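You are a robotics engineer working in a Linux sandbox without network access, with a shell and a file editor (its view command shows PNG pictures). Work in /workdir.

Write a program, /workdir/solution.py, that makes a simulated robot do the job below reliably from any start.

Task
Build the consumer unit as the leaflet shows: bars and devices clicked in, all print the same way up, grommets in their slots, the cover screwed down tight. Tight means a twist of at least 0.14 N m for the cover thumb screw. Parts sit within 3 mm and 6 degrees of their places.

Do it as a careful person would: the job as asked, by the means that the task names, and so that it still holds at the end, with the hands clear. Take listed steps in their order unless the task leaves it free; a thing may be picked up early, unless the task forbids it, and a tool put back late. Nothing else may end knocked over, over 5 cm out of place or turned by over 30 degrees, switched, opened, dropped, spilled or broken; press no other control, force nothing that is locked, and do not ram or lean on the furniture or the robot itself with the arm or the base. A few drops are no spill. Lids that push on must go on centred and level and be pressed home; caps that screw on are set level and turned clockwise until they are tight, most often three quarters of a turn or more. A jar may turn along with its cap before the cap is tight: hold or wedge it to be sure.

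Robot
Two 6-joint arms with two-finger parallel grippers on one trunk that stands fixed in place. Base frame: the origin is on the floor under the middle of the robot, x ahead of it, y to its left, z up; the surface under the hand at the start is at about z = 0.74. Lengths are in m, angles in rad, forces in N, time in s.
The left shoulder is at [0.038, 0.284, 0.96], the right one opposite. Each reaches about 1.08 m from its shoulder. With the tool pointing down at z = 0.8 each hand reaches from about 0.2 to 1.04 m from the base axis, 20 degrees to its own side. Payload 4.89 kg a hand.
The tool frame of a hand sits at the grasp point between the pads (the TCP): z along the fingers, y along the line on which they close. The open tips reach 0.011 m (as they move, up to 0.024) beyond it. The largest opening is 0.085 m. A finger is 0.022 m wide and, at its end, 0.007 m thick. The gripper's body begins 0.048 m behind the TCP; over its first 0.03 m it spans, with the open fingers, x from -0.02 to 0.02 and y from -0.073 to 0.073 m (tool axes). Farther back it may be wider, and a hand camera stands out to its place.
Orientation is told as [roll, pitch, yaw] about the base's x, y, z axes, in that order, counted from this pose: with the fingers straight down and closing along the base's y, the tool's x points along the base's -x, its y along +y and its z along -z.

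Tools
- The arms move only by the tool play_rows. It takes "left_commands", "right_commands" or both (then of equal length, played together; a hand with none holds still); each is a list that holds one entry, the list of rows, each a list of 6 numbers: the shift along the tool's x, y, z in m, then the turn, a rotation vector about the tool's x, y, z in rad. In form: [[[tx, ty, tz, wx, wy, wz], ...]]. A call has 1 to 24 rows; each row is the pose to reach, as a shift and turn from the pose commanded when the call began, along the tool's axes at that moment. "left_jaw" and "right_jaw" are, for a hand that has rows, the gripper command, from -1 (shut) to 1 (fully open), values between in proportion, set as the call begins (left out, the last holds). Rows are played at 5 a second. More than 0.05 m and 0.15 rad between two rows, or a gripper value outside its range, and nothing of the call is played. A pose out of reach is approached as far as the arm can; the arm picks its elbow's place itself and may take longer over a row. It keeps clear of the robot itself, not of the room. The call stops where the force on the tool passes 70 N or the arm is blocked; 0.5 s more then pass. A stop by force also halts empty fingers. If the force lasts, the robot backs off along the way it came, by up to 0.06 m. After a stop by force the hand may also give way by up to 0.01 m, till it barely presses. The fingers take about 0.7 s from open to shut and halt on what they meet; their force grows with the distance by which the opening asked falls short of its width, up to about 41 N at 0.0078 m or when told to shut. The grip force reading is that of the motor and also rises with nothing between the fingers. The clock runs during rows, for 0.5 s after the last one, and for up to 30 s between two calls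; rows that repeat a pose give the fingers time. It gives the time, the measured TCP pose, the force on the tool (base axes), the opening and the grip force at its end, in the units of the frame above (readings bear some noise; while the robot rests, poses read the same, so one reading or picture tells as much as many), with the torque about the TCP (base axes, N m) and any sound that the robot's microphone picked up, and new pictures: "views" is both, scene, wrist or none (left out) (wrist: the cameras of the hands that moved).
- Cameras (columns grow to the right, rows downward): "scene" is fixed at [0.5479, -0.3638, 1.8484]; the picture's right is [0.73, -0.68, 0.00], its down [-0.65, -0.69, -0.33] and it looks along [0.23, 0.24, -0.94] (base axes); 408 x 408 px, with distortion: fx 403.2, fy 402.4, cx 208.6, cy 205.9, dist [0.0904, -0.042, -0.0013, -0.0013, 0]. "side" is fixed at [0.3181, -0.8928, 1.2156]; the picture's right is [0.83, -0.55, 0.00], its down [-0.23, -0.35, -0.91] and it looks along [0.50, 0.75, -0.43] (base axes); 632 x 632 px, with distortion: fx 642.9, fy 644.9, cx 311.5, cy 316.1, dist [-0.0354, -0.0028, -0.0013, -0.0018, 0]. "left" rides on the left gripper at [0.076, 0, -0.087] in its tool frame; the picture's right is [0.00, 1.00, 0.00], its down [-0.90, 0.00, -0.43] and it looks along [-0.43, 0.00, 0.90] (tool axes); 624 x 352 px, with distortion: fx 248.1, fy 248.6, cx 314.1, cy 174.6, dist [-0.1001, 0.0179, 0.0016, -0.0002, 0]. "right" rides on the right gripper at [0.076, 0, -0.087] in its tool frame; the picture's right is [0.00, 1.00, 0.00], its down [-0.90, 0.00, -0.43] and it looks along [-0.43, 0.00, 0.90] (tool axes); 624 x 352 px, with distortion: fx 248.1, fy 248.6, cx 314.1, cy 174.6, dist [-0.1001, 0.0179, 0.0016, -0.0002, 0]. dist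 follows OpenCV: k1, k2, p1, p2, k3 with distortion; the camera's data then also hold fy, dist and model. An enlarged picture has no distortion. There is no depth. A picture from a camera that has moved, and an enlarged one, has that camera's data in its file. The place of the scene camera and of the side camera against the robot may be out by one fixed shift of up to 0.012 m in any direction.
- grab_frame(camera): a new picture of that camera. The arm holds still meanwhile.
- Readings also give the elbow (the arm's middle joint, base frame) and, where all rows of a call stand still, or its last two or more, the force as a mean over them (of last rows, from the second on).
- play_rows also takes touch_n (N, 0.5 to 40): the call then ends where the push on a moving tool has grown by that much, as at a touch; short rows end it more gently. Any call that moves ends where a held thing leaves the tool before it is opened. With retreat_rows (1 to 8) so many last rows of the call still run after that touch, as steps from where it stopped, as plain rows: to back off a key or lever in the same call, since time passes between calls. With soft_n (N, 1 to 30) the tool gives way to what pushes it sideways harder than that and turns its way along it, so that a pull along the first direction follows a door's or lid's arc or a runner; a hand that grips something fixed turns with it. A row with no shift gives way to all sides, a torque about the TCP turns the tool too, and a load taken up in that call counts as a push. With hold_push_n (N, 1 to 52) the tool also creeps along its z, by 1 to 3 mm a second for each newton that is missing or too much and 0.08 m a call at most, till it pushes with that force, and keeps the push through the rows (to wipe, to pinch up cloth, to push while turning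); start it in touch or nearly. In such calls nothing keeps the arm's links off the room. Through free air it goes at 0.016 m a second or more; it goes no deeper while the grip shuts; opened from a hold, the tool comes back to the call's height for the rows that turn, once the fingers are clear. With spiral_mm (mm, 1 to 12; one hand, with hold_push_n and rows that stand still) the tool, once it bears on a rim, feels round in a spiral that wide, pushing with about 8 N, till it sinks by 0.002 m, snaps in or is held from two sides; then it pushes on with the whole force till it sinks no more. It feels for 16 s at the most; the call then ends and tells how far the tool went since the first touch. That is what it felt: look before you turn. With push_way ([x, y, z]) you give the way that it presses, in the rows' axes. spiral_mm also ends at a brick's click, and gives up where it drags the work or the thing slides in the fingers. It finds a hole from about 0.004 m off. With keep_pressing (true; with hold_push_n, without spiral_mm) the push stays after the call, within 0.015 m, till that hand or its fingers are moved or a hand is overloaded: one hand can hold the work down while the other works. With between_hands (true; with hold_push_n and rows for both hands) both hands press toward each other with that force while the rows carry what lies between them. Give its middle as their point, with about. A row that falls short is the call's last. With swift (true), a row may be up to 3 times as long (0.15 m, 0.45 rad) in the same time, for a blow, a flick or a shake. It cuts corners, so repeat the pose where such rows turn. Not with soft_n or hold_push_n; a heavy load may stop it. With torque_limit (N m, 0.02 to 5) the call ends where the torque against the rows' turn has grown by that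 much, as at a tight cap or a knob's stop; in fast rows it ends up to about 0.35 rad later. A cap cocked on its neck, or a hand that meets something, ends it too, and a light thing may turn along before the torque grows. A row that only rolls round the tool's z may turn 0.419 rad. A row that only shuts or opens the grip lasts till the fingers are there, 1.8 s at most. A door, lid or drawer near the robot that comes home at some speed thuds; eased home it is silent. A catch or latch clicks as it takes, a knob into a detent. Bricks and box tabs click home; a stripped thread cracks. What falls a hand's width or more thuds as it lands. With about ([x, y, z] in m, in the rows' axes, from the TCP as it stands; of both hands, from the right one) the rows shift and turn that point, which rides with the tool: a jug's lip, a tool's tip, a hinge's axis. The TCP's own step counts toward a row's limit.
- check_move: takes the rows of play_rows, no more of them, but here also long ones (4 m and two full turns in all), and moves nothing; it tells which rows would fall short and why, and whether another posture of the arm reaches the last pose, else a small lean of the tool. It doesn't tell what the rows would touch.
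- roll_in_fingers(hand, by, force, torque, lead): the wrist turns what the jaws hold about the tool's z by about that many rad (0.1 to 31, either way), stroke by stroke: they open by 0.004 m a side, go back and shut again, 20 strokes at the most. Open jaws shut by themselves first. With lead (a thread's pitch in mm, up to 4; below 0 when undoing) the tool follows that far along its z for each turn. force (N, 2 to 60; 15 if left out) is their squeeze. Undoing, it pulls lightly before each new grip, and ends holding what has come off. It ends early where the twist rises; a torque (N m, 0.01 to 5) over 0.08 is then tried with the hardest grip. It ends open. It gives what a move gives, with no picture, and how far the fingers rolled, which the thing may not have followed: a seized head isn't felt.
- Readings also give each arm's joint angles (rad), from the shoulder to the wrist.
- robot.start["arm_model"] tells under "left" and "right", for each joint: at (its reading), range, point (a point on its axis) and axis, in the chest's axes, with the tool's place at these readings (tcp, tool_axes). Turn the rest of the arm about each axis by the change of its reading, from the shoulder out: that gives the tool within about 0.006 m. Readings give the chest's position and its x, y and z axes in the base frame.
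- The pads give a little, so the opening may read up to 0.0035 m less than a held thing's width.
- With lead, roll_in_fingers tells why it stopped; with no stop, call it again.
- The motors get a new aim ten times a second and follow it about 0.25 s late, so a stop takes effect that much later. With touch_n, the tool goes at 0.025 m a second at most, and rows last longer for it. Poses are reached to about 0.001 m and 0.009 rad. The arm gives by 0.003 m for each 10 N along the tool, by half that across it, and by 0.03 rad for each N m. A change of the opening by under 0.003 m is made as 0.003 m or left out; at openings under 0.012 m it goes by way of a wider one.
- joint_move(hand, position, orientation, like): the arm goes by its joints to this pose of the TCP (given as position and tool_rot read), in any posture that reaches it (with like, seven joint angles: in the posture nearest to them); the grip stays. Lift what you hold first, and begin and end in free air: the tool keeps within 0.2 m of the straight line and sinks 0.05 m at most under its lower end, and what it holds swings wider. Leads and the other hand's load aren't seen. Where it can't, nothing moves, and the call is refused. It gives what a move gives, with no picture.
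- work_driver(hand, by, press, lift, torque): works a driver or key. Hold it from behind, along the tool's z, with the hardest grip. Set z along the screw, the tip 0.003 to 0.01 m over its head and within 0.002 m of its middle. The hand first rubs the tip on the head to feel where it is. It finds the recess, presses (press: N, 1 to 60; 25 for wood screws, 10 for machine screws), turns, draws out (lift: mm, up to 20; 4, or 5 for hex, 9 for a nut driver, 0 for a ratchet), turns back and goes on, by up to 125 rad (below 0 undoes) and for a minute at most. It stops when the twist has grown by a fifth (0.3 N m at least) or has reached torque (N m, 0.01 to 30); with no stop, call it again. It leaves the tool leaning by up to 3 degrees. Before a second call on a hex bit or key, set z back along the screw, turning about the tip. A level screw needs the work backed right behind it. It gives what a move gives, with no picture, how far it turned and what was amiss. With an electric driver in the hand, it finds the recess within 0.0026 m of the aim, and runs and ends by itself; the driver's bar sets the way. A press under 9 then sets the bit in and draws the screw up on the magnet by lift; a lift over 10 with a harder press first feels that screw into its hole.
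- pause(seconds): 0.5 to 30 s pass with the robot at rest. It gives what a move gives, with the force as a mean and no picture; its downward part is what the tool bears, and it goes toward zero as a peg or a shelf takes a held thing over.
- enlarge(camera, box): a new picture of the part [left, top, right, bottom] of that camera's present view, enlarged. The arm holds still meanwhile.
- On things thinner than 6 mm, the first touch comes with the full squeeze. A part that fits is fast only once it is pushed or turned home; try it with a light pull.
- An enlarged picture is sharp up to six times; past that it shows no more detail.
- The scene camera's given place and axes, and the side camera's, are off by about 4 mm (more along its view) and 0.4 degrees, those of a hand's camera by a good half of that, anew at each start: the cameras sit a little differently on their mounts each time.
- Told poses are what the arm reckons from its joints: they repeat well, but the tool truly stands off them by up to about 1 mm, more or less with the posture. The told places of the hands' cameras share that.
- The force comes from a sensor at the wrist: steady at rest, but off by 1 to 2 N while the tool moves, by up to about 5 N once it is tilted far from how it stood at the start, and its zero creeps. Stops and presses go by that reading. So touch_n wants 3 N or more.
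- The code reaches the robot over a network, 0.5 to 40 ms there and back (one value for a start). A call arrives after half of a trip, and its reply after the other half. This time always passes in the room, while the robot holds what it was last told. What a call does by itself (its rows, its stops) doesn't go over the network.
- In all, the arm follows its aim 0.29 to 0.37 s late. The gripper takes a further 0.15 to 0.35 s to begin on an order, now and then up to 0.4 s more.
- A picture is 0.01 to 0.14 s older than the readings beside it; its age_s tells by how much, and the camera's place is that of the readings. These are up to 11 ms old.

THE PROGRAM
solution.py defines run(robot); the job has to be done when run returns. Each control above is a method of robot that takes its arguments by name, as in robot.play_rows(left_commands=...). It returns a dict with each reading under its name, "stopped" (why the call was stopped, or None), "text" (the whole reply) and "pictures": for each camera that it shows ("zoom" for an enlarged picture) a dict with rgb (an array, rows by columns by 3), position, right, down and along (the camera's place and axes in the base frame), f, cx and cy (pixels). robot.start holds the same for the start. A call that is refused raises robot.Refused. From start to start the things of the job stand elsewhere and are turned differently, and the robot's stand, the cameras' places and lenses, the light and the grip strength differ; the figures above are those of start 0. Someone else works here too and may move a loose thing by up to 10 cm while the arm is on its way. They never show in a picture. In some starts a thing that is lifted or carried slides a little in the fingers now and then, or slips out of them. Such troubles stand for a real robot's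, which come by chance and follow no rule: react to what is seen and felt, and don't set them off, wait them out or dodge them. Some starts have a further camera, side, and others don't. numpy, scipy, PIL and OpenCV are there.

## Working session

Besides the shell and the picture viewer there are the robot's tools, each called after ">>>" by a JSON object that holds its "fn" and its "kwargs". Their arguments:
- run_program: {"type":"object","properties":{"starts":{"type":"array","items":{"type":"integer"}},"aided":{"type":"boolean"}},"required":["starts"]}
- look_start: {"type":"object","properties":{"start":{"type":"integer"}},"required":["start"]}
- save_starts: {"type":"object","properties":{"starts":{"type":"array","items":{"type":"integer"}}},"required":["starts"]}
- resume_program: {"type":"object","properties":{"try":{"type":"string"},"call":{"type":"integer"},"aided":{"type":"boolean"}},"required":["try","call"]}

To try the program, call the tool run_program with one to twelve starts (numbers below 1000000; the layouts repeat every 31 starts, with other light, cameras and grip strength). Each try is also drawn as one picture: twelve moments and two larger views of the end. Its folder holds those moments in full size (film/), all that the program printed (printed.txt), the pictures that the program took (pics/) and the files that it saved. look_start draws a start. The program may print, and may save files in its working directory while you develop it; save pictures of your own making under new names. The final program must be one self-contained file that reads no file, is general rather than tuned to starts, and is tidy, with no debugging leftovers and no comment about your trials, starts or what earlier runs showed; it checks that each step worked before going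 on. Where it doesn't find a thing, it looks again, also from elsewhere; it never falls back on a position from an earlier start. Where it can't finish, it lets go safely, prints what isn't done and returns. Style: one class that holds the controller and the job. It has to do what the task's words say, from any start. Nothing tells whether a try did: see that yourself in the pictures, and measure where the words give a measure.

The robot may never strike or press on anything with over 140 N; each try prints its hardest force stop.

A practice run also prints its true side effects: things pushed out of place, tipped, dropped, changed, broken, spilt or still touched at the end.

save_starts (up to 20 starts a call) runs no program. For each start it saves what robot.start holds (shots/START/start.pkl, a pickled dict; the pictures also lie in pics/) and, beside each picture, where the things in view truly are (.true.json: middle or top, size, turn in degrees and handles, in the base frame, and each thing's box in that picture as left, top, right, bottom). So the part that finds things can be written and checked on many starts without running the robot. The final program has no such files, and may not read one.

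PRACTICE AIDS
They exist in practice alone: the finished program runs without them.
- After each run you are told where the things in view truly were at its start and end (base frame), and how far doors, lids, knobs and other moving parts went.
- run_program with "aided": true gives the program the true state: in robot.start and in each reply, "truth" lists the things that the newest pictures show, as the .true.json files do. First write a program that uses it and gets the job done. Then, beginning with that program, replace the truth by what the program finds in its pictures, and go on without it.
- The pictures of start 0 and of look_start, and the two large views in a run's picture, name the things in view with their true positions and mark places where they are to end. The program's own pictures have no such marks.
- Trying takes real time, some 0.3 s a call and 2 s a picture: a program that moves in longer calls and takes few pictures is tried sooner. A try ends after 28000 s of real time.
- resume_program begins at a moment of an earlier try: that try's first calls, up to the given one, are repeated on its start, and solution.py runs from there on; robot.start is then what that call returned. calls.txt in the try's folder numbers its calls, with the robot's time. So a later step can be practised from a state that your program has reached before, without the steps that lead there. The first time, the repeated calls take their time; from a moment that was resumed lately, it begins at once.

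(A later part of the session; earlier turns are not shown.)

```bash
cd /workdir && cat src/a_geometry.py src/b_parts.py
```

```text
"""Builds the consumer unit of the leaflet with two arms and their hand cameras.

Every part has a small model of convex solids. The hand cameras survey the table, colour proposes
where each part lies, and a fit of the model's edges gives its pose. A planner finds a grip that
suits both the pick and the seat, by way of the table where a part has to be turned or handed to
the other arm. Each part is measured again in the fingers, pressed home and checked in its seat.
The case is slid to where an upright hand reaches both posts; then the cover goes on and each
thumb screw is turned till the twist shows that it is tight.
"""
from functools import lru_cache
from itertools import combinations, product
from operator import itemgetter
from types import SimpleNamespace as Record

import cv2
import numpy as np
from scipy.spatial import ConvexHull, KDTree
from scipy.spatial.transform import Rotation

MM = 0.001
TABLE = 0.74
HANDS = ("left", "right")
SIDE = {"left": 1.0, "right": -1.0}
UP = np.array([0.0, 0.0, 1.0])
POINT_DOWN = np.diag([-1.0, 1.0, -1.0])
TONES = ("wood", "light", "white", "grey", "dark", "knurled", "neutral", "pale", "brass",
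         "yellow", "red", "blue", "green")
score_of = itemgetter(0)


# ---------------------------------------------------------------- poses

def turn(axis, degrees):
    """Rotation matrix about the x, y or z axis."""
    return Rotation.from_euler(axis, degrees, degrees=True).as_matrix()


def pose(position=(0, 0, 0), rotation=np.eye(3)):
    out = np.eye(4)
    out[:3, :3], out[:3, 3] = rotation, position
    return out


def inverse(frame):
    return pose(-frame[:3, :3].T @ frame[:3, 3], frame[:3, :3].T)


def carried(frame, points):
    """Points of a frame, told in its parent frame."""
    return np.asarray(points) @ frame[:3, :3].T + frame[:3, 3]


def shifted(frame, step):
    return pose(frame[:3, 3] + step, frame[:3, :3])


def level(frame):
    """The nearest pose that stands upright on the table."""
    return pose((*frame[:2, 3], TABLE), turn("z", np.degrees(np.arctan2(frame[1, 0], frame[0, 0]))))


def step_of(frame):
    """A pose as a shift and a rotation vector."""
    return np.r_[frame[:3, 3], Rotation.from_matrix(frame[:3, :3]).as_rotvec()]


def pose_of(step):
    return pose(step[:3], Rotation.from_rotvec(step[3:]).as_matrix())


def gap(first, second):
    """Distance and angle between two poses."""
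    step = step_of(inverse(first) @ second)
    return np.linalg.norm(step[:3]), np.linalg.norm(step[3:])


def unit(vector):
    return vector / np.maximum(np.linalg.norm(vector, axis=-1, keepdims=True), 1e-12)


# ---------------------------------------------------------------- solids (given in mm)

def solid(points, tone, smooth=False):
    points = np.array(points, float) * MM
    equations = ConvexHull(points).equations
    _, first = np.unique(equations.round(6) + 0.0, axis=0, return_index=True)
    return Record(points=points, planes=equations[first], tone=tone, smooth=smooth)


def box(x, y, z, tone):
    return solid(list(product(x, y, z)), tone)


def tapered(x, y, levels, tone):
    """Stacked rectangles (z, half x, half y) about one upright axis."""
    return solid([(x + i * a, y + j * b, z) for z, a, b in levels for i in (-1, 1) for j in (-1, 1)], tone)


def drum(x, y, levels, tone, sides=20):
    """Stacked circles (z, radius) about one upright axis."""
    angles = np.arange(sides) * 2 * np.pi / sides
    return solid([(x + r * np.cos(a), y + r * np.sin(a), z) for z, r in levels for a in angles], tone, True)


def bulk(solids):
    """Convex solids taken as one thing that takes up room and hides what lies behind it."""
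    most = max(len(s.planes) for s in solids)
    bounds = np.array([[s.points.min(axis=0) for s in solids], [s.points.max(axis=0) for s in solids]])
    low, high = bounds[0].min(axis=0), bounds[1].max(axis=0)
    return Record(solids=solids, bounds=bounds, tones=np.array([TONES.index(s.tone) for s in solids]),
                  planes=np.array([s.planes[np.minimum(np.arange(most), len(s.planes) - 1)] for s in solids]),
                  corners=np.array(list(product(*zip(low, high)))), centre=(low + high) / 2,
                  radius=np.linalg.norm(high - low) / 2)


def inside(model, points):
    """For each point and solid of a model, whether the point lies in it."""
    within = ((points[:, None] > model.bounds[0]) & (points[:, None] < model.bounds[1])).all(axis=2)
    point, index = np.nonzero(within)
    planes = model.planes[index]
    within[point, index] = (np.einsum("mpk,mk->mp", planes[..., :3], points[point]) + planes[..., 3] < 0).all(axis=1)
    return within


def cast(origins, rays, things):
    """How far each ray runs till it meets one of the things (model, pose), and the tone that it meets."""
    distances, tones = np.full(len(rays), np.inf), np.zeros(len(rays), int)
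    origins = np.broadcast_to(origins, rays.shape)
    for model, frame in things:
        offset = carried(frame, model.centre) - origins
        along = np.maximum((offset * rays).sum(axis=1, keepdims=True), 0)
        near = np.flatnonzero(np.linalg.norm(offset - along * rays, axis=1) < model.radius)
        if not len(near):
            continue
        start, way = carried(inverse(frame), origins[near]), rays[near] @ frame[:3, :3] + 1e-9
        enter, leave = 0, np.inf
        for axis in range(3):
            low, high = (model.bounds[:, None, :, axis] - start[:, axis, None]) / way[:, axis, None]
            enter, leave = np.maximum(enter, np.minimum(low, high)), np.minimum(leave, np.maximum(low, high))
        ray, index = np.nonzero(leave > enter)
        planes = model.planes[index]
        slope = np.einsum("mpk,mk->mp", planes[..., :3], way[ray]) + 1e-12
        cut = -(np.einsum("mpk,mk->mp", planes[..., :3], start[ray]) + planes[..., 3] + 0.08 * MM) / slope
        enter = np.where(slope < 0, cut, 0).max(axis=1).clip(0)
        enter[np.where(slope > 0, cut, np.inf).min(axis=1) <= enter] = np.inf
        np.minimum.at(distances, near[ray], enter)
        first = (enter == distances[near[ray]]) & (enter < np.inf)
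        tones[near[ray[first]]] = model.tones[index[first]]
    return distances, tones


def hidden(points, eye, things):
    """Which points one of the things hides from the eye."""
    return cast(points, unit(eye - points), things)[0] < np.inf


def edge_samples(solids, spacing):
    """Points along the edges that can show: rows of place, direction, both face normals, roundness."""
    rows = []
    for index, s in enumerate(solids):
        touches = np.abs(s.points @ s.planes[:, :3].T + s.planes[:, 3]) < 1e-7
        for a, b in combinations(range(len(s.planes)), 2):
            ends = s.points[touches[:, a] & touches[:, b]]
            if len(ends) != 2:
                continue
            length = np.linalg.norm(ends[1] - ends[0])
            first, second = s.planes[a, :3], s.planes[b, :3]
            if length < (0.4 if s.smooth else 2.5) * MM:
                continue
            count = max(1, round(length / spacing))
            for t in (np.arange(count) + 0.5) / count:
                rows.append(np.r_[ends[0] + t * (ends[1] - ends[0]), (ends[1] - ends[0]) / length,
                                  first, second, s.smooth and first @ second > 0.8, index])
    rows = np.array(rows)
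    model, own, filled, alike = bulk(solids), rows[:, 13].astype(int), [], []
    for i, j in ((1, -1), (-1, 1), (1, 1)):
        hit = inside(model, rows[:, :3] + 0.1 * MM * (i * rows[:, 6:9] + j * rows[:, 9:12]))
        filled.append(hit.any(axis=1))
        alike.append((hit & (model.tones == model.tones[own, None])).any(axis=1))
    count = np.sum(filled, axis=0)
    seam = (count == 1) & np.any(alike, axis=0)
    return rows[(count < 3) & ~seam]


def face_samples(solids, spacing):
    """Points on the bare faces, with their normals and tones."""
    rng = np.random.default_rng(0)
    points, normals, tones = [], [], []
    for s in solids:
        hull = ConvexHull(s.points)
        corners = s.points[hull.simplices]
        areas = np.linalg.norm(np.cross(corners[:, 1] - corners[:, 0], corners[:, 2] - corners[:, 0]), axis=1)
        chosen = rng.choice(len(areas), int(hull.area / spacing ** 2) + 1, p=areas / areas.sum())
        points.append(np.einsum("mc,mck->mk", rng.dirichlet(np.ones(3), len(chosen)), corners[chosen]))
        normals.append(hull.equations[chosen, :3])
        tones += [TONES.index(s.tone)] * len(chosen)
    points, normals = np.vstack(points), np.vstack(normals)
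    bare = ~inside(bulk(solids), points + 0.1 * MM * normals).any(axis=1)
    return Record(points=points[bare], normals=normals[bare], tones=np.array(tones)[bare])


def shape(solids, spacing=2.5):
    """The model of a part: its bulk, with samples of its edges and faces."""
    return Record(**vars(bulk(solids)), edges=edge_samples(solids, spacing * MM),
                  faces=face_samples(solids, 1.4 * spacing * MM))
# ---------------------------------------------------------------- the parts (mm)

HALF_TURN = pose(rotation=turn("z", 180))
UPRIGHT = [np.eye(3)]
WAYS = [("isolator", -90), ("RCD", -54), ("red breaker", -27), ("yellow breaker", -9), ("blue breaker", 9),
        ("blue breaker", 27), ("green breaker", 45), ("green breaker", 63), ("blank", 81), ("blank", 99)]
POSTS = [(-112, -64), (112, 64)]


def case_shape():
    teeth = [(-135, -72.3), (-47.7, -12.3), (12.3, 47.7), (72.3, 135)]
    body = [box((-135, 135), (-90, 90), (0, 4), "neutral"), box((-135, 135), (87, 90), (0, 54), "white"),
            box((-135, 135), (-90, -87), (0, 30), "white"), box((-116, 116), (-17.3, 17.3), (10.4, 11.4), "pale")]
    body += [box((s * 132, s * 135), (-90, 90), (0, 54), "white") for s in (-1, 1)]
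    body += [box(span, (-90, -87), (30, 54), "white") for span in teeth]
    body += [box((x - 31.4, x + 31.4), (51.7, 72.3), (4, 28), "dark") for x in (-50, 40)]
    body += [drum(x, y, [(4, 8), (54, 8)], "brass", 12) for x, y in POSTS]
    details = [drum(x, y, [(54, 3.7), (54.2, 3.7)], "dark", 12) for x, y in POSTS]
    details += [box((x - 7.5, x + 7.5), (-3, 3), (11.4, 11.6), "dark") for x in range(-100, 101, 25)]
    details += [box((-110, 110), (s * 20, s * 40), (4, 6), "dark") for s in (-1, 1)]
    return shape(body + details + [box((-108, 108), (-47, -41.5), (4, 4.3), "brass")], 5)


def cover_shape():
    body = [box((-135, 135), (s * 23.2, s * 90), (8, 10.5), "white") for s in (-1, 1)]
    body += [box((s * 109.2, s * 135), (-23.2, 23.2), (8, 10.5), "white") for s in (-1, 1)]
    body += [box((-112.5, 112.5), (s * 23.2, s * 26.6), (10.5, 23), "white") for s in (-1, 1)]
    body += [box((s * 109.2, s * 112.5), (-23.2, 23.2), (10.5, 23), "white") for s in (-1, 1)]
    body += [box((s * 122, s * 130), (t * 77, t * 85), (0, 8), "white") for s in (-1, 1) for t in (-1, 1)]
    details = [drum(x, y, [(10.5, 3.3), (10.7, 3.3)], "dark", 12) for x, y in POSTS]
    details += [solid([(x, y, z) for x, y in ((-107.3, 43), (-73, 43), (-90.2, 73)) for z in (10.5, 10.7)], "yellow")]
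    details += [box(span, (-37, -32), (10.5, 10.7), tone) for span, tone in (
        ((-108, -72), "dark"), ((-36, -18), "red"), ((0, 36), "blue"), ((36, 72), "green"))]
    return shape(body + details, 5)


def device_shape(half, tone, toggle):
    body = [tapered(0, 0, [(6.6, half - 1.6, 40), (9.3, half, 40), (46, half, 40)], tone),
            tapered(0, 0, [(46, half, 22.5), (64.6, half, 22.5), (66, half - 0.9, 21.1)], tone)]
    body += [tapered(0, y, [(0, half - 2.7, 9.8), (1.2, half - 1.5, 11), (6.6, half - 1.5, 11)], "white")
             for y in (-29, 29)]
    if not toggle:
        return shape(body)
    profile = [(-11.5, 66), (-4.5, 66), (-16.2, 73.7), (-11.1, 73.7)]
    body.append(solid([(s * (half - 3), y, z) for s in (-1, 1) for y, z in profile], toggle))
    terminals = [drum(x, y, [(46, 3.8), (46.2, 3.8)], "pale", 10)
                 for x in np.arange(8.75 - half, half, 18) for y in (-31, 31)]
    return shape(body + terminals + [box((1.3 - half, half - 1.3), (6.5, 17.6), (66, 66.2), "pale"),
                                     box((3 - half, half - 3), (-16, 1), (66, 66.2), "dark")])


def pinch(axis, width, middle, angles, depths, shifts=((0, 0, 0),), rolls=(0, 180)):
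    """Grips that close along one axis of a part: (finger tips' place, tool axes, width).

    The fingers come from above at angle 0 and turn about the closing axis; their tips pass the middle by a depth.
    """
    level = {"x": turn("z", 90), "y": np.eye(3), "z": turn("x", 90)}[axis] @ POINT_DOWN
    turned = [turn(axis, angle) @ level @ turn("z", roll) for angle in angles for roll in rolls]
    return [((np.add(middle, shift) + depth * axes[:, 2]) * MM, axes, width * MM)
            for axes in turned for depth in depths for shift in shifts]


def kind(model, pinches=(), rests=UPRIGHT, odd_rests=(), count=1, twins=1, handed=False, top=None, snaps=False,
         mistaken=()):
    """What is known of one sort of part.

    It rests on the table in one of its rests or, after a fall, in an odd one. Its twins are the turns about
    its z that leave it as it was; a handed part only looks much the same after half a turn. Its top is
    where a finger may press it home. Lying on its side, its heading may be mistaken by some angles.
    """
    def on_table(rest):
        return pose((0, 0, TABLE - min((s.points @ rest[2]).min() for s in model.solids)), rest)

    return Record(model=model, pinches=pinches, count=count, handed=handed, top=top, snaps=snaps, mistaken=mistaken,
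                  rests=[on_table(rest) for rest in rests], odd_rests=[on_table(rest) for rest in odd_rests],
                  twins=np.array([pose(rotation=turn("z", 360 * k / twins)) for k in range(twins)]))


def device_kind(ways, tone, toggle, count=1):
    half, around = 9 * ways - 0.25, range(0, 360, 15)
    shifts = [(x, 0, 0) for x in (-9, -6, -4.5, -3, 0, 3, 4.5, 6, 9)]
    grips = pinch("y", 45, (0, 0, 57), range(-45, 46, 15), (-1, 0.5, 2, 5, 7.5, 9), shifts)
    grips += pinch("y", 45, (0, 0, 61), (-105, -90, -75, -60, 60, 75, 90, 105), (0, 3, 6), shifts[1::3])
    grips += pinch("x", 2 * half, (0, 0, 38), around, (-14, -6, 2))
    grips += pinch("z", 46, (0, 0, 23), around, (1, 5), [(0, -37, 0), (0, 37, 0)])
    return kind(device_shape(half, tone, toggle), grips, UPRIGHT + [turn("y", 90), turn("y", -90)],
                [turn("x", 90), turn("x", -90)], count, 1 if toggle else 2, bool(toggle),
                (0, 11 if toggle else 0, 66), True)


def bar_kind(tone):
    model = shape([tapered(0, 0, [(0, 27, 6), (1, 28, 7), (21, 28, 7)], tone),
                   box((-25, 25), (-3.4, 3.4), (21, 24.6), "brass")], spacing=2)
    shifts = [(0, y, z) for y in (-3, 0, 3) for z in (0, 3)]
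    grips = pinch("x", 56, (0, 0, 13), range(0, 360, 15), (-1, 1, 3, 5), shifts, rolls=[0])
    grips += pinch("y", 14, (0, 0, 13), range(0, 360, 15), (-2, 1, 4), rolls=[0])
    grips += pinch("z", 24.6, (0, 0, 12.3), range(0, 180, 15), (-2, 1, 4))
    return kind(model, grips, UPRIGHT + [turn("x", 90)], [turn("x", 180), turn("y", 90)], twins=2,
                top=(0, 0, 24.6), snaps=True, mistaken=[180])


def grommet_kind():
    model = shape([box((-16, 16), (s * 2.1, s * 6.1), (0, 28), "dark") for s in (-1, 1)]
                  + [box((-11.7, 11.7), (-2.1, 2.1), (4, 28), "dark")], spacing=2)
    shifts = [(0, y, z) for y in (-3, 0, 3) for z in (0, 6)]
    grips = pinch("y", 12.4, (0, 0, 16), range(0, 360, 15), (-3, 1, 5), rolls=[0])
    grips += pinch("x", 32, (0, 0, 16), range(0, 360, 15), (-6, -3, 0, 4), shifts, rolls=[0])
    return kind(model, grips, UPRIGHT + [turn("x", 90)], [turn("x", 180), turn("y", 90)], count=3, twins=2,
                top=(0, 0, 28))


def screw_kind():
    model = shape([drum(0, 0, [(0, 9.9), (12, 9.9), (13.2, 8.7)], "knurled"),
                   drum(0, 0, [(-14.8, 2.2), (0, 2.2)], "pale", 8)], spacing=1.5)
    grips = pinch("y", 20, (0, 0, 6), range(0, 181, 15), (-1.5, 0, 2, 3.5))
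    grips += pinch("y", 20, (0, 0, 6), (90,), (3.5, 6), [(0, 0, z) for z in (-11, -7, 7, 11)])
    grips += pinch("y", 20, (0, 0, 3), (135,), (-0.5,))
    grips += pinch("y", 20, (0, 0, 7), (150, 165, 180), (-2, 1), [(x, 0, 0) for x in (-7, -4, 4, 7)])
    grips += pinch("z", 28, (0, 0, -0.8), (0,), (5, 7), [(x, 0, 0) for x in (-6, 0, 6)])
    return kind(model, grips, [turn("y", 90)], [turn("y", 180)], count=2, twins=24, top=(0, 0, 13.2),
                mistaken=range(60, 360, 60))


def stand_shape():
    marks = [drum(s * x, 0, [(18, 3.6), (18.2, 3.6)], tone, 12)
             for s in (-1, 1) for x, tone in ((25, "dark"), (44, "pale"))]
    return shape([box((-51, 51), (-14, 14), (0, 18), "light")] + marks, 2)


def wall_grips():
    tilts, depth = range(-45, 46, 15), (4,)
    return (pinch("y", 3, (0, 0, 44), tilts, depth, [(x, y, 0) for x in (-90, -30, 30, 90) for y in (-88.5, 88.5)])
            + pinch("x", 3, (0, 0, 44), tilts, depth, [(x, y, 0) for x in (-133.5, 133.5) for y in (-34, 0, 34)]))


KINDS = {
    "leaflet": kind(shape([box((-210, 210), (0, 3), (z, z + 75.5), "pale") for z in np.arange(4) * 75.5], spacing=12),
                    rests=[turn("x", -24.3)]),
    "case": kind(case_shape(), wall_grips(), handed=True),
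    "cover": kind(cover_shape(), pinch("y", 53.3, (0, 0, 18), range(-45, 46, 15), (-1, 1.5, 4, 6),
                                       [(x, 0, 0) for x in (-15, 0, 15)]), handed=True, top=(0, -25, 23)),
    "isolator": device_kind(2, "dark", "red"),
    "RCD": device_kind(2, "white", "dark"),
    "red breaker": device_kind(1, "red", "dark"),
    "yellow breaker": device_kind(1, "yellow", "dark"),
    "blue breaker": device_kind(1, "blue", "dark", 2),
    "green breaker": device_kind(1, "green", "dark", 2),
    "blank": device_kind(1, "grey", None, 2),
    "blue bar": bar_kind("blue"),
    "green bar": bar_kind("green"),
    "stand": kind(stand_shape(), twins=2),
    "grommet": grommet_kind(),
    "screw": screw_kind(),
}

SEATS = [(name, pose(np.array(place) * MM)) for name, place in (
    [("blue bar", (-50, 62, 22)), ("green bar", (40, 62, 22))] + [("grommet", (x, -88.5, 26)) for x in (-60, 0, 60)]
    + [(name, (x, 0, 6)) for name, x in WAYS] + [("cover", (0, 0, 46))] + [("screw", (x, y, 61.5)) for x, y in POSTS])]


@lru_cache(maxsize=None)
def unit_kind(seated):
    """The case as one thing with the parts that sit in it, given as indices into SEATS."""
    members = [("case", np.eye(4))] + [SEATS[index] for index in sorted(seated)]
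    return kind(shape([solid(carried(seat, s.points) / MM, s.tone, s.smooth)
                       for name, seat in members for s in KINDS[name].model.solids], 5), handed=True)
```

```bash
cd /workdir && cat src/c_arm.py src/d_vision.py
```

```text
# ---------------------------------------------------------------- arm and gripper

UPPER_ARM, FOREARM, ARM_OFFSET, WRIST_LINK, TOOL_LENGTH = 0.425, 0.392, 0.134, 0.100, 0.242
JOINT_LOW = np.array([-2.9, -1.6, 0.22, 0.7, 0.4, -2.93])
JOINT_HIGH = np.array([2.9, 1.9, 2.6, 4.6, 2.74, 2.93])
OPEN, PLAY = 0.085, 0.009
CAMERA = pose((0.076, 0, -0.087), turn("y", -25.45) @ turn("z", 90))


def arm_base(hand):
    return np.array([0.06, SIDE[hand] * 0.42, 0.96])


def arm_chain(hand, joints):
    """For a stack of joint angles: the tool's poses, and four places along the forearm and the wrist."""
    side = SIDE[hand]
    heading, shoulder, elbow, wrist, lean, roll = joints.T
    swing = Rotation.from_euler("z", -side * heading[:, None]).as_matrix()
    pitch = shoulder + elbow - wrist
    upper, fore, link = (np.stack([np.sin(angle), 0 * angle, np.cos(angle)], axis=1)
                         for angle in (shoulder, shoulder + elbow, pitch + np.pi / 2))
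    steps = [UPPER_ARM * upper + 0.7 * FOREARM * fore, 0.3 * FOREARM * fore,
             np.zeros_like(fore) - [0, side * ARM_OFFSET, 0], WRIST_LINK * link]
    places = np.stack(steps, axis=1).cumsum(axis=1) @ swing.transpose(0, 2, 1) + arm_base(hand)
    angles = np.stack([pitch, side * (lean - np.pi / 2), side * roll], axis=1)
    tools = np.tile(np.eye(4), (len(joints), 1, 1))
    tools[:, :3, :3] = swing @ Rotation.from_euler("YXZ", angles).as_matrix() @ POINT_DOWN
    tools[:, :3, 3] = places[:, 3] + TOOL_LENGTH * tools[:, :3, 2]
    return tools, places


def arm_joints(hand, tools):
    """Joint angles (elbow up) for one tool pose or a stack of them, and which are within reach."""
    side, axes = SIDE[hand], tools[..., :3, :3] @ POINT_DOWN
    wrist = tools[..., :3, 3] - TOOL_LENGTH * tools[..., :3, 2] - arm_base(hand)
    radius = np.maximum(np.hypot(wrist[..., 0], wrist[..., 1]), ARM_OFFSET + 1e-6)
    heading = np.arctan2(wrist[..., 1], wrist[..., 0]) + side * np.arcsin(ARM_OFFSET / radius)
    cos, sin = np.cos(heading)[..., None], np.sin(heading)[..., None]
    outward, sideways = cos * axes[..., 0, :] + sin * axes[..., 1, :], cos * axes[..., 1, :] - sin * axes[..., 0, :]
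    pitch = np.arctan2(outward[..., 2], axes[..., 2, 2])
    far = np.sqrt(radius ** 2 - ARM_OFFSET ** 2) - WRIST_LINK * np.cos(pitch)
    high = wrist[..., 2] + WRIST_LINK * np.sin(pitch)
    stretch = (far ** 2 + high ** 2 - UPPER_ARM ** 2 - FOREARM ** 2) / (2 * UPPER_ARM * FOREARM)
    elbow = np.arccos(np.clip(stretch, -1, 1))
    shoulder = np.arctan2(far, high) - np.arctan2(FOREARM * np.sin(elbow), UPPER_ARM + FOREARM * np.cos(elbow))
    joints = np.stack([-side * heading, shoulder, elbow, shoulder + elbow - pitch,
                       np.pi / 2 - side * np.arcsin(np.clip(sideways[..., 2], -1, 1)),
                       side * np.arctan2(sideways[..., 0], sideways[..., 1])], axis=-1)
    return joints, ((joints > JOINT_LOW) & (joints < JOINT_HIGH)).all(axis=-1)


def tip_reach(width):
    """How far the finger tips stand beyond the tool's origin at this opening."""
    return np.sqrt(0.0575 ** 2 - (0.037 - (OPEN - width) / 2) ** 2) - 0.033


def finger_solids(opening, grow=0.0):
    """Pad, knuckle and links of both fingers at an opening in mm."""
    tip, inner, solids = tip_reach(opening * MM) / MM, opening / 2, []
    for side in (-1, 1):
        for levels in (((tip + grow, 11, inner, inner + 7), (tip - 38, 11, inner, inner + 14)),
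                       ((tip - 30, 14, inner + 7, inner + 14), (tip - 39, 19.5, inner + 1, inner + 20),
                        (tip - 48, 19.5, inner, inner + 32), (-78, 19.5, 7, 69), (-95, 19.5, 7, 69))):
            solids.append(solid([(i * (half + grow), side * y, z) for z, half, near, far in levels
                                 for i in (-1, 1) for y in (near - grow / 2, far + grow)], "dark"))
    return solids


@lru_cache(maxsize=None)
def hand_outline(opening):
    """What the gripper hides from its camera, at an opening in mm."""
    return bulk(finger_solids(opening, grow=1.5) + [box((-22, 22), (-45, 45), (-100, -56), "dark")])


@lru_cache(maxsize=None)
def hand_skin(width, grow=0.0):
    """Points on the finger pads and on the rest of the hand, as it opens and shuts on a width in mm."""
    closed, opened = finger_solids(width, grow), finger_solids(min(width + PLAY / MM, OPEN / MM), grow)
    camera = solid(carried(CAMERA, np.array(list(product((-14, 14), (-14, 14), (-26, 0)))) * MM) / MM, "dark")
    rest = opened[1::2] + [camera, box((-20, 20), (-26, 26), (-100, -48), "dark"),
                           box((-54, 75), (-14, 14), (-125, -85), "dark"),
                           drum(0, 0, [(-200, 42), (-96, 38)], "dark", 12)]
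    pads = [s.points for s in closed[::2]] + [edge_samples([s], 4 * MM)[:, :3] for s in closed[::2] + opened[::2]]
    return np.vstack(pads), np.vstack([s.points for s in rest] + [edge_samples(rest, 14 * MM)[:, :3],
                                                                   face_samples(rest, 18 * MM).points])
# ---------------------------------------------------------------- pictures

def project(view, points):
    """Pixels and depths of base-frame points."""
    local = carried(inverse(view.pose), points)
    return local[:, :2] / np.maximum(local[:, 2:], 1e-3) * view.focal + view.centre, local[:, 2]


def in_frame(view, pixels, depth, margin):
    size = np.array(view.image.shape[1::-1])
    return (depth > 0.03) & (pixels >= margin).all(axis=1) & (pixels <= size - 1 - margin).all(axis=1)


def sample(image, pixels):
    pixels = np.asarray(pixels, np.float32)
    return cv2.remap(image, pixels[..., 0], pixels[..., 1], cv2.INTER_LINEAR, borderMode=cv2.BORDER_REPLICATE)


def visible_edges(view, model, frame, things):
    """The model's edge samples that this view shows."""
    edges = model.edges
    points, eye = carried(frame, edges[:, :3]), view.pose[:3, 3]
    rays = unit(eye - points) @ frame[:3, :3]
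    first, second = (rays * edges[:, 6:9]).sum(axis=1), (rays * edges[:, 9:12]).sum(axis=1)
    keep = in_frame(view, *project(view, points), 4) & (np.maximum(first, second) > 0)
    keep &= ((edges[:, 12] == 0) | (first * second < 0)) & (np.abs((rays * edges[:, 3:6]).sum(axis=1)) < 0.95)
    others = [thing for thing in things if thing[0] is not model or not np.array_equal(thing[1], frame)]
    keep[keep] = ~hidden(points[keep], eye, [(model, frame)] + view.blinds + others)
    return edges[keep]


def edge_lines(view, frame, edges):
    """Places, pixels, pixel normals and pixels per metre of edge samples."""
    points = carried(frame, edges[:, :3])
    pixels, depth = project(view, points)
    along = unit(project(view, points + 0.2 * MM * edges[:, 3:6] @ frame[:3, :3].T)[0] - pixels)
    return points, pixels, along[:, ::-1] * [1, -1], view.focal / depth


def edge_contrast(view, pixels, normals, offsets):
    """How clear an edge lies across each normal at these pixel offsets: 1 is about the least that counts."""
    along = normals[:, ::-1] * [-1, 1]
    offsets = np.r_[offsets[0] - 1, offsets, offsets[-1] + 1]
    line = pixels[:, None] + offsets[None, :, None] * normals[:, None]
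    strips = [sample(view.image, line + k * along[:, None]) for k in (-2, 0, 2)]
    mean = sum(strips) / 3
    across = np.linalg.norm(mean[:, 2:] - mean[:, :-2], axis=2)
    lengthwise = np.linalg.norm(strips[2] - strips[0], axis=2)[:, 1:-1] / 2
    return across, np.maximum(across - lengthwise, 0) / (5 + 0.09 * mean[:, 1:-1].mean(axis=2))


def match_edges(view, pixels, normals, reach):
    """Offset in pixels to the nearest clear edge along each normal, and a weight for it."""
    span = int(np.ceil(reach)) + 1
    offsets = np.arange(-span, span + 1.0)
    across, contrast = edge_contrast(view, pixels, normals, offsets)
    before, here, after = across[:, :-2], across[:, 1:-1], across[:, 2:]
    worth = np.where((here >= before) & (here > after), np.tanh(contrast[:, 1:-1] / 2.5), 0)
    best = (worth * np.exp(-0.5 * (offsets[1:-1] / (0.6 * reach)) ** 2)).argmax(axis=1)
    pick = np.arange(len(best)), best
    bend = np.minimum(before[pick] - 2 * here[pick] + after[pick], -1e-6)
    fine = np.clip(0.5 * (before[pick] - after[pick]) / bend, -0.5, 0.5)
    return offsets[1:-1][best] + fine, np.clip(3 * worth[pick] - 0.5, 0, 1)


def edge_equations(view, frame, edges, reach):
    """Weighted linear equations for a base-frame shift of each edge sample (reach in metres)."""
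    points, pixels, normals, scale = edge_lines(view, frame, edges)
    reach = max(1.5, reach * np.median(scale))
    offset, weight = match_edges(view, pixels, normals, reach)
    slopes = np.stack([((project(view, points + 1e-4 * axis)[0] - pixels) * normals).sum(axis=1) / 1e-4
                       for axis in np.eye(3)], axis=1)
    weight = np.sqrt(weight / (1 + (offset / (0.4 * reach)) ** 2)) / (0.6 + 0.3 * reach)
    return points, slopes * weight[:, None], offset * weight


def twist_columns(frame, points, slopes):
    """Slopes against a shift and turn of the frame, in its own axes."""
    return np.hstack([slopes @ frame[:3, :3], np.cross(points - frame[:3, 3], slopes) @ frame[:3, :3]])


def fit(model, frame, views, things, freedom, reaches=(4, 3, 2, 1.2, 0.7, 0.5)):
    """Fit a model's pose to the edges in the views.

    freedom is (axes, spreads): how far the model may shift along and turn about these axes.
    """
    axes, spreads = freedom
    pivot = pose(carried(frame, model.centre), axes)
    held, step = inverse(pivot) @ frame, np.zeros(6)
    for reach in reaches:
        seen = [(view, visible_edges(view, model, frame, things)) for view in views]
        for _ in range(2):
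            rows, values = [np.diag(1 / spreads)], [-step / spreads]
            for view, edges in seen:
                if len(edges) >= 6:
                    points, slopes, offsets = edge_equations(view, frame, edges, reach * MM)
                    rows.append(twist_columns(pose(carried(frame, model.centre), axes), points, slopes) / 3)
                    values.append(offsets / 3)
            step += np.linalg.lstsq(np.vstack(rows), np.concatenate(values), rcond=None)[0]
            frame = pivot @ pose_of(step) @ held
    return frame


def calibrate(parts, views, mounts, reaches):
    """Fit how the cameras sit on the hands together with the places of the parts on the table."""
    first_view, first_part = 6 * len(HANDS), 6 * len(HANDS) + 3 * len(views)
    spreads = np.r_[np.tile([3 * MM] * 3 + [0.005] * 3, len(HANDS)), np.full(3 * len(views), 0.3 * MM),
                    np.tile([0.01, 0.01, 0.2], len(parts))]
    state = np.r_[np.concatenate([step_of(mounts[hand]) for hand in HANDS]), np.zeros(len(spreads) - first_view)]
    for reach in reaches:
        normal, right = np.diag(spreads ** -2), -state / spreads ** 2
        things = outlines(parts)
        for (v, view), (p, part) in product(enumerate(views), enumerate(parts)):
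            edges = visible_edges(view, part.kind.model, part.frame, things)
            if len(edges) >= 6:
                points, slopes, offsets = edge_equations(view, part.frame, edges, reach * MM)
                rows = np.hstack([-twist_columns(view.pose, points, slopes), -slopes,
                                  twist_columns(pose(part.frame[:3, 3]), points, slopes)[:, [0, 1, 5]]]) / 2
                columns = np.r_[6 * HANDS.index(view.hand) + np.arange(6), first_view + 3 * v + np.arange(3),
                                first_part + 3 * p + np.arange(3)]
                normal[np.ix_(columns, columns)] += rows.T @ rows
                right[columns] += rows.T @ offsets / 2
        change = np.linalg.solve(normal, right)
        state[:first_part] += change[:first_part]
        mounts.update({hand: pose_of(step) for hand, step in zip(HANDS, state[:first_view].reshape(-1, 6))})
        for view, slip in zip(views, state[first_view:first_part].reshape(-1, 3)):
            view.pose = shifted(view.told @ mounts[view.hand], slip)
        for part, (x, y, yaw) in zip(parts, change[first_part:].reshape(-1, 3)):
            part.frame = pose(part.frame[:3, 3] + [x, y, 0], turn("z", np.degrees(yaw)) @ part.frame[:3, :3])


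def outlines(parts):
    return [(part.kind.model, part.frame) for part in parts]


def edge_support(model, frame, views, things):
    """How well edges in the views bear a model's outline out, from 0 to 1, and on how many samples that rests.

    The worst of the model's three directions counts half, so that a part that slid along its length is noticed.
    """
    hits, counts = np.zeros(3), np.zeros(3)
    for view in views:
        edges = visible_edges(view, model, frame, things)
        rays = carried(inverse(frame), view.pose[:3, 3]) - edges[:, :3]
        edges = edges[(rays * edges[:, 6:9]).sum(axis=1) * (rays * edges[:, 9:12]).sum(axis=1) < 0]
        if len(edges) >= 6:
            _, pixels, normals, scale = edge_lines(view, frame, edges)
            offset, weight = match_edges(view, pixels, normals, 3.0)
            axes = np.abs(edges[:, 3:6]).argmax(axis=1)
            hits += np.bincount(axes, weight * np.exp(-0.5 * (offset / np.maximum(1.2, 0.7 * MM * scale)) ** 2), 3)
            counts += np.bincount(axes, minlength=3)
    overall, few = hits.sum() / (counts.sum() + 10), 0.1 * counts.sum() + 5
    return (overall + ((hits + few * overall) / (counts + few)).min()) / 2, counts.sum()
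```

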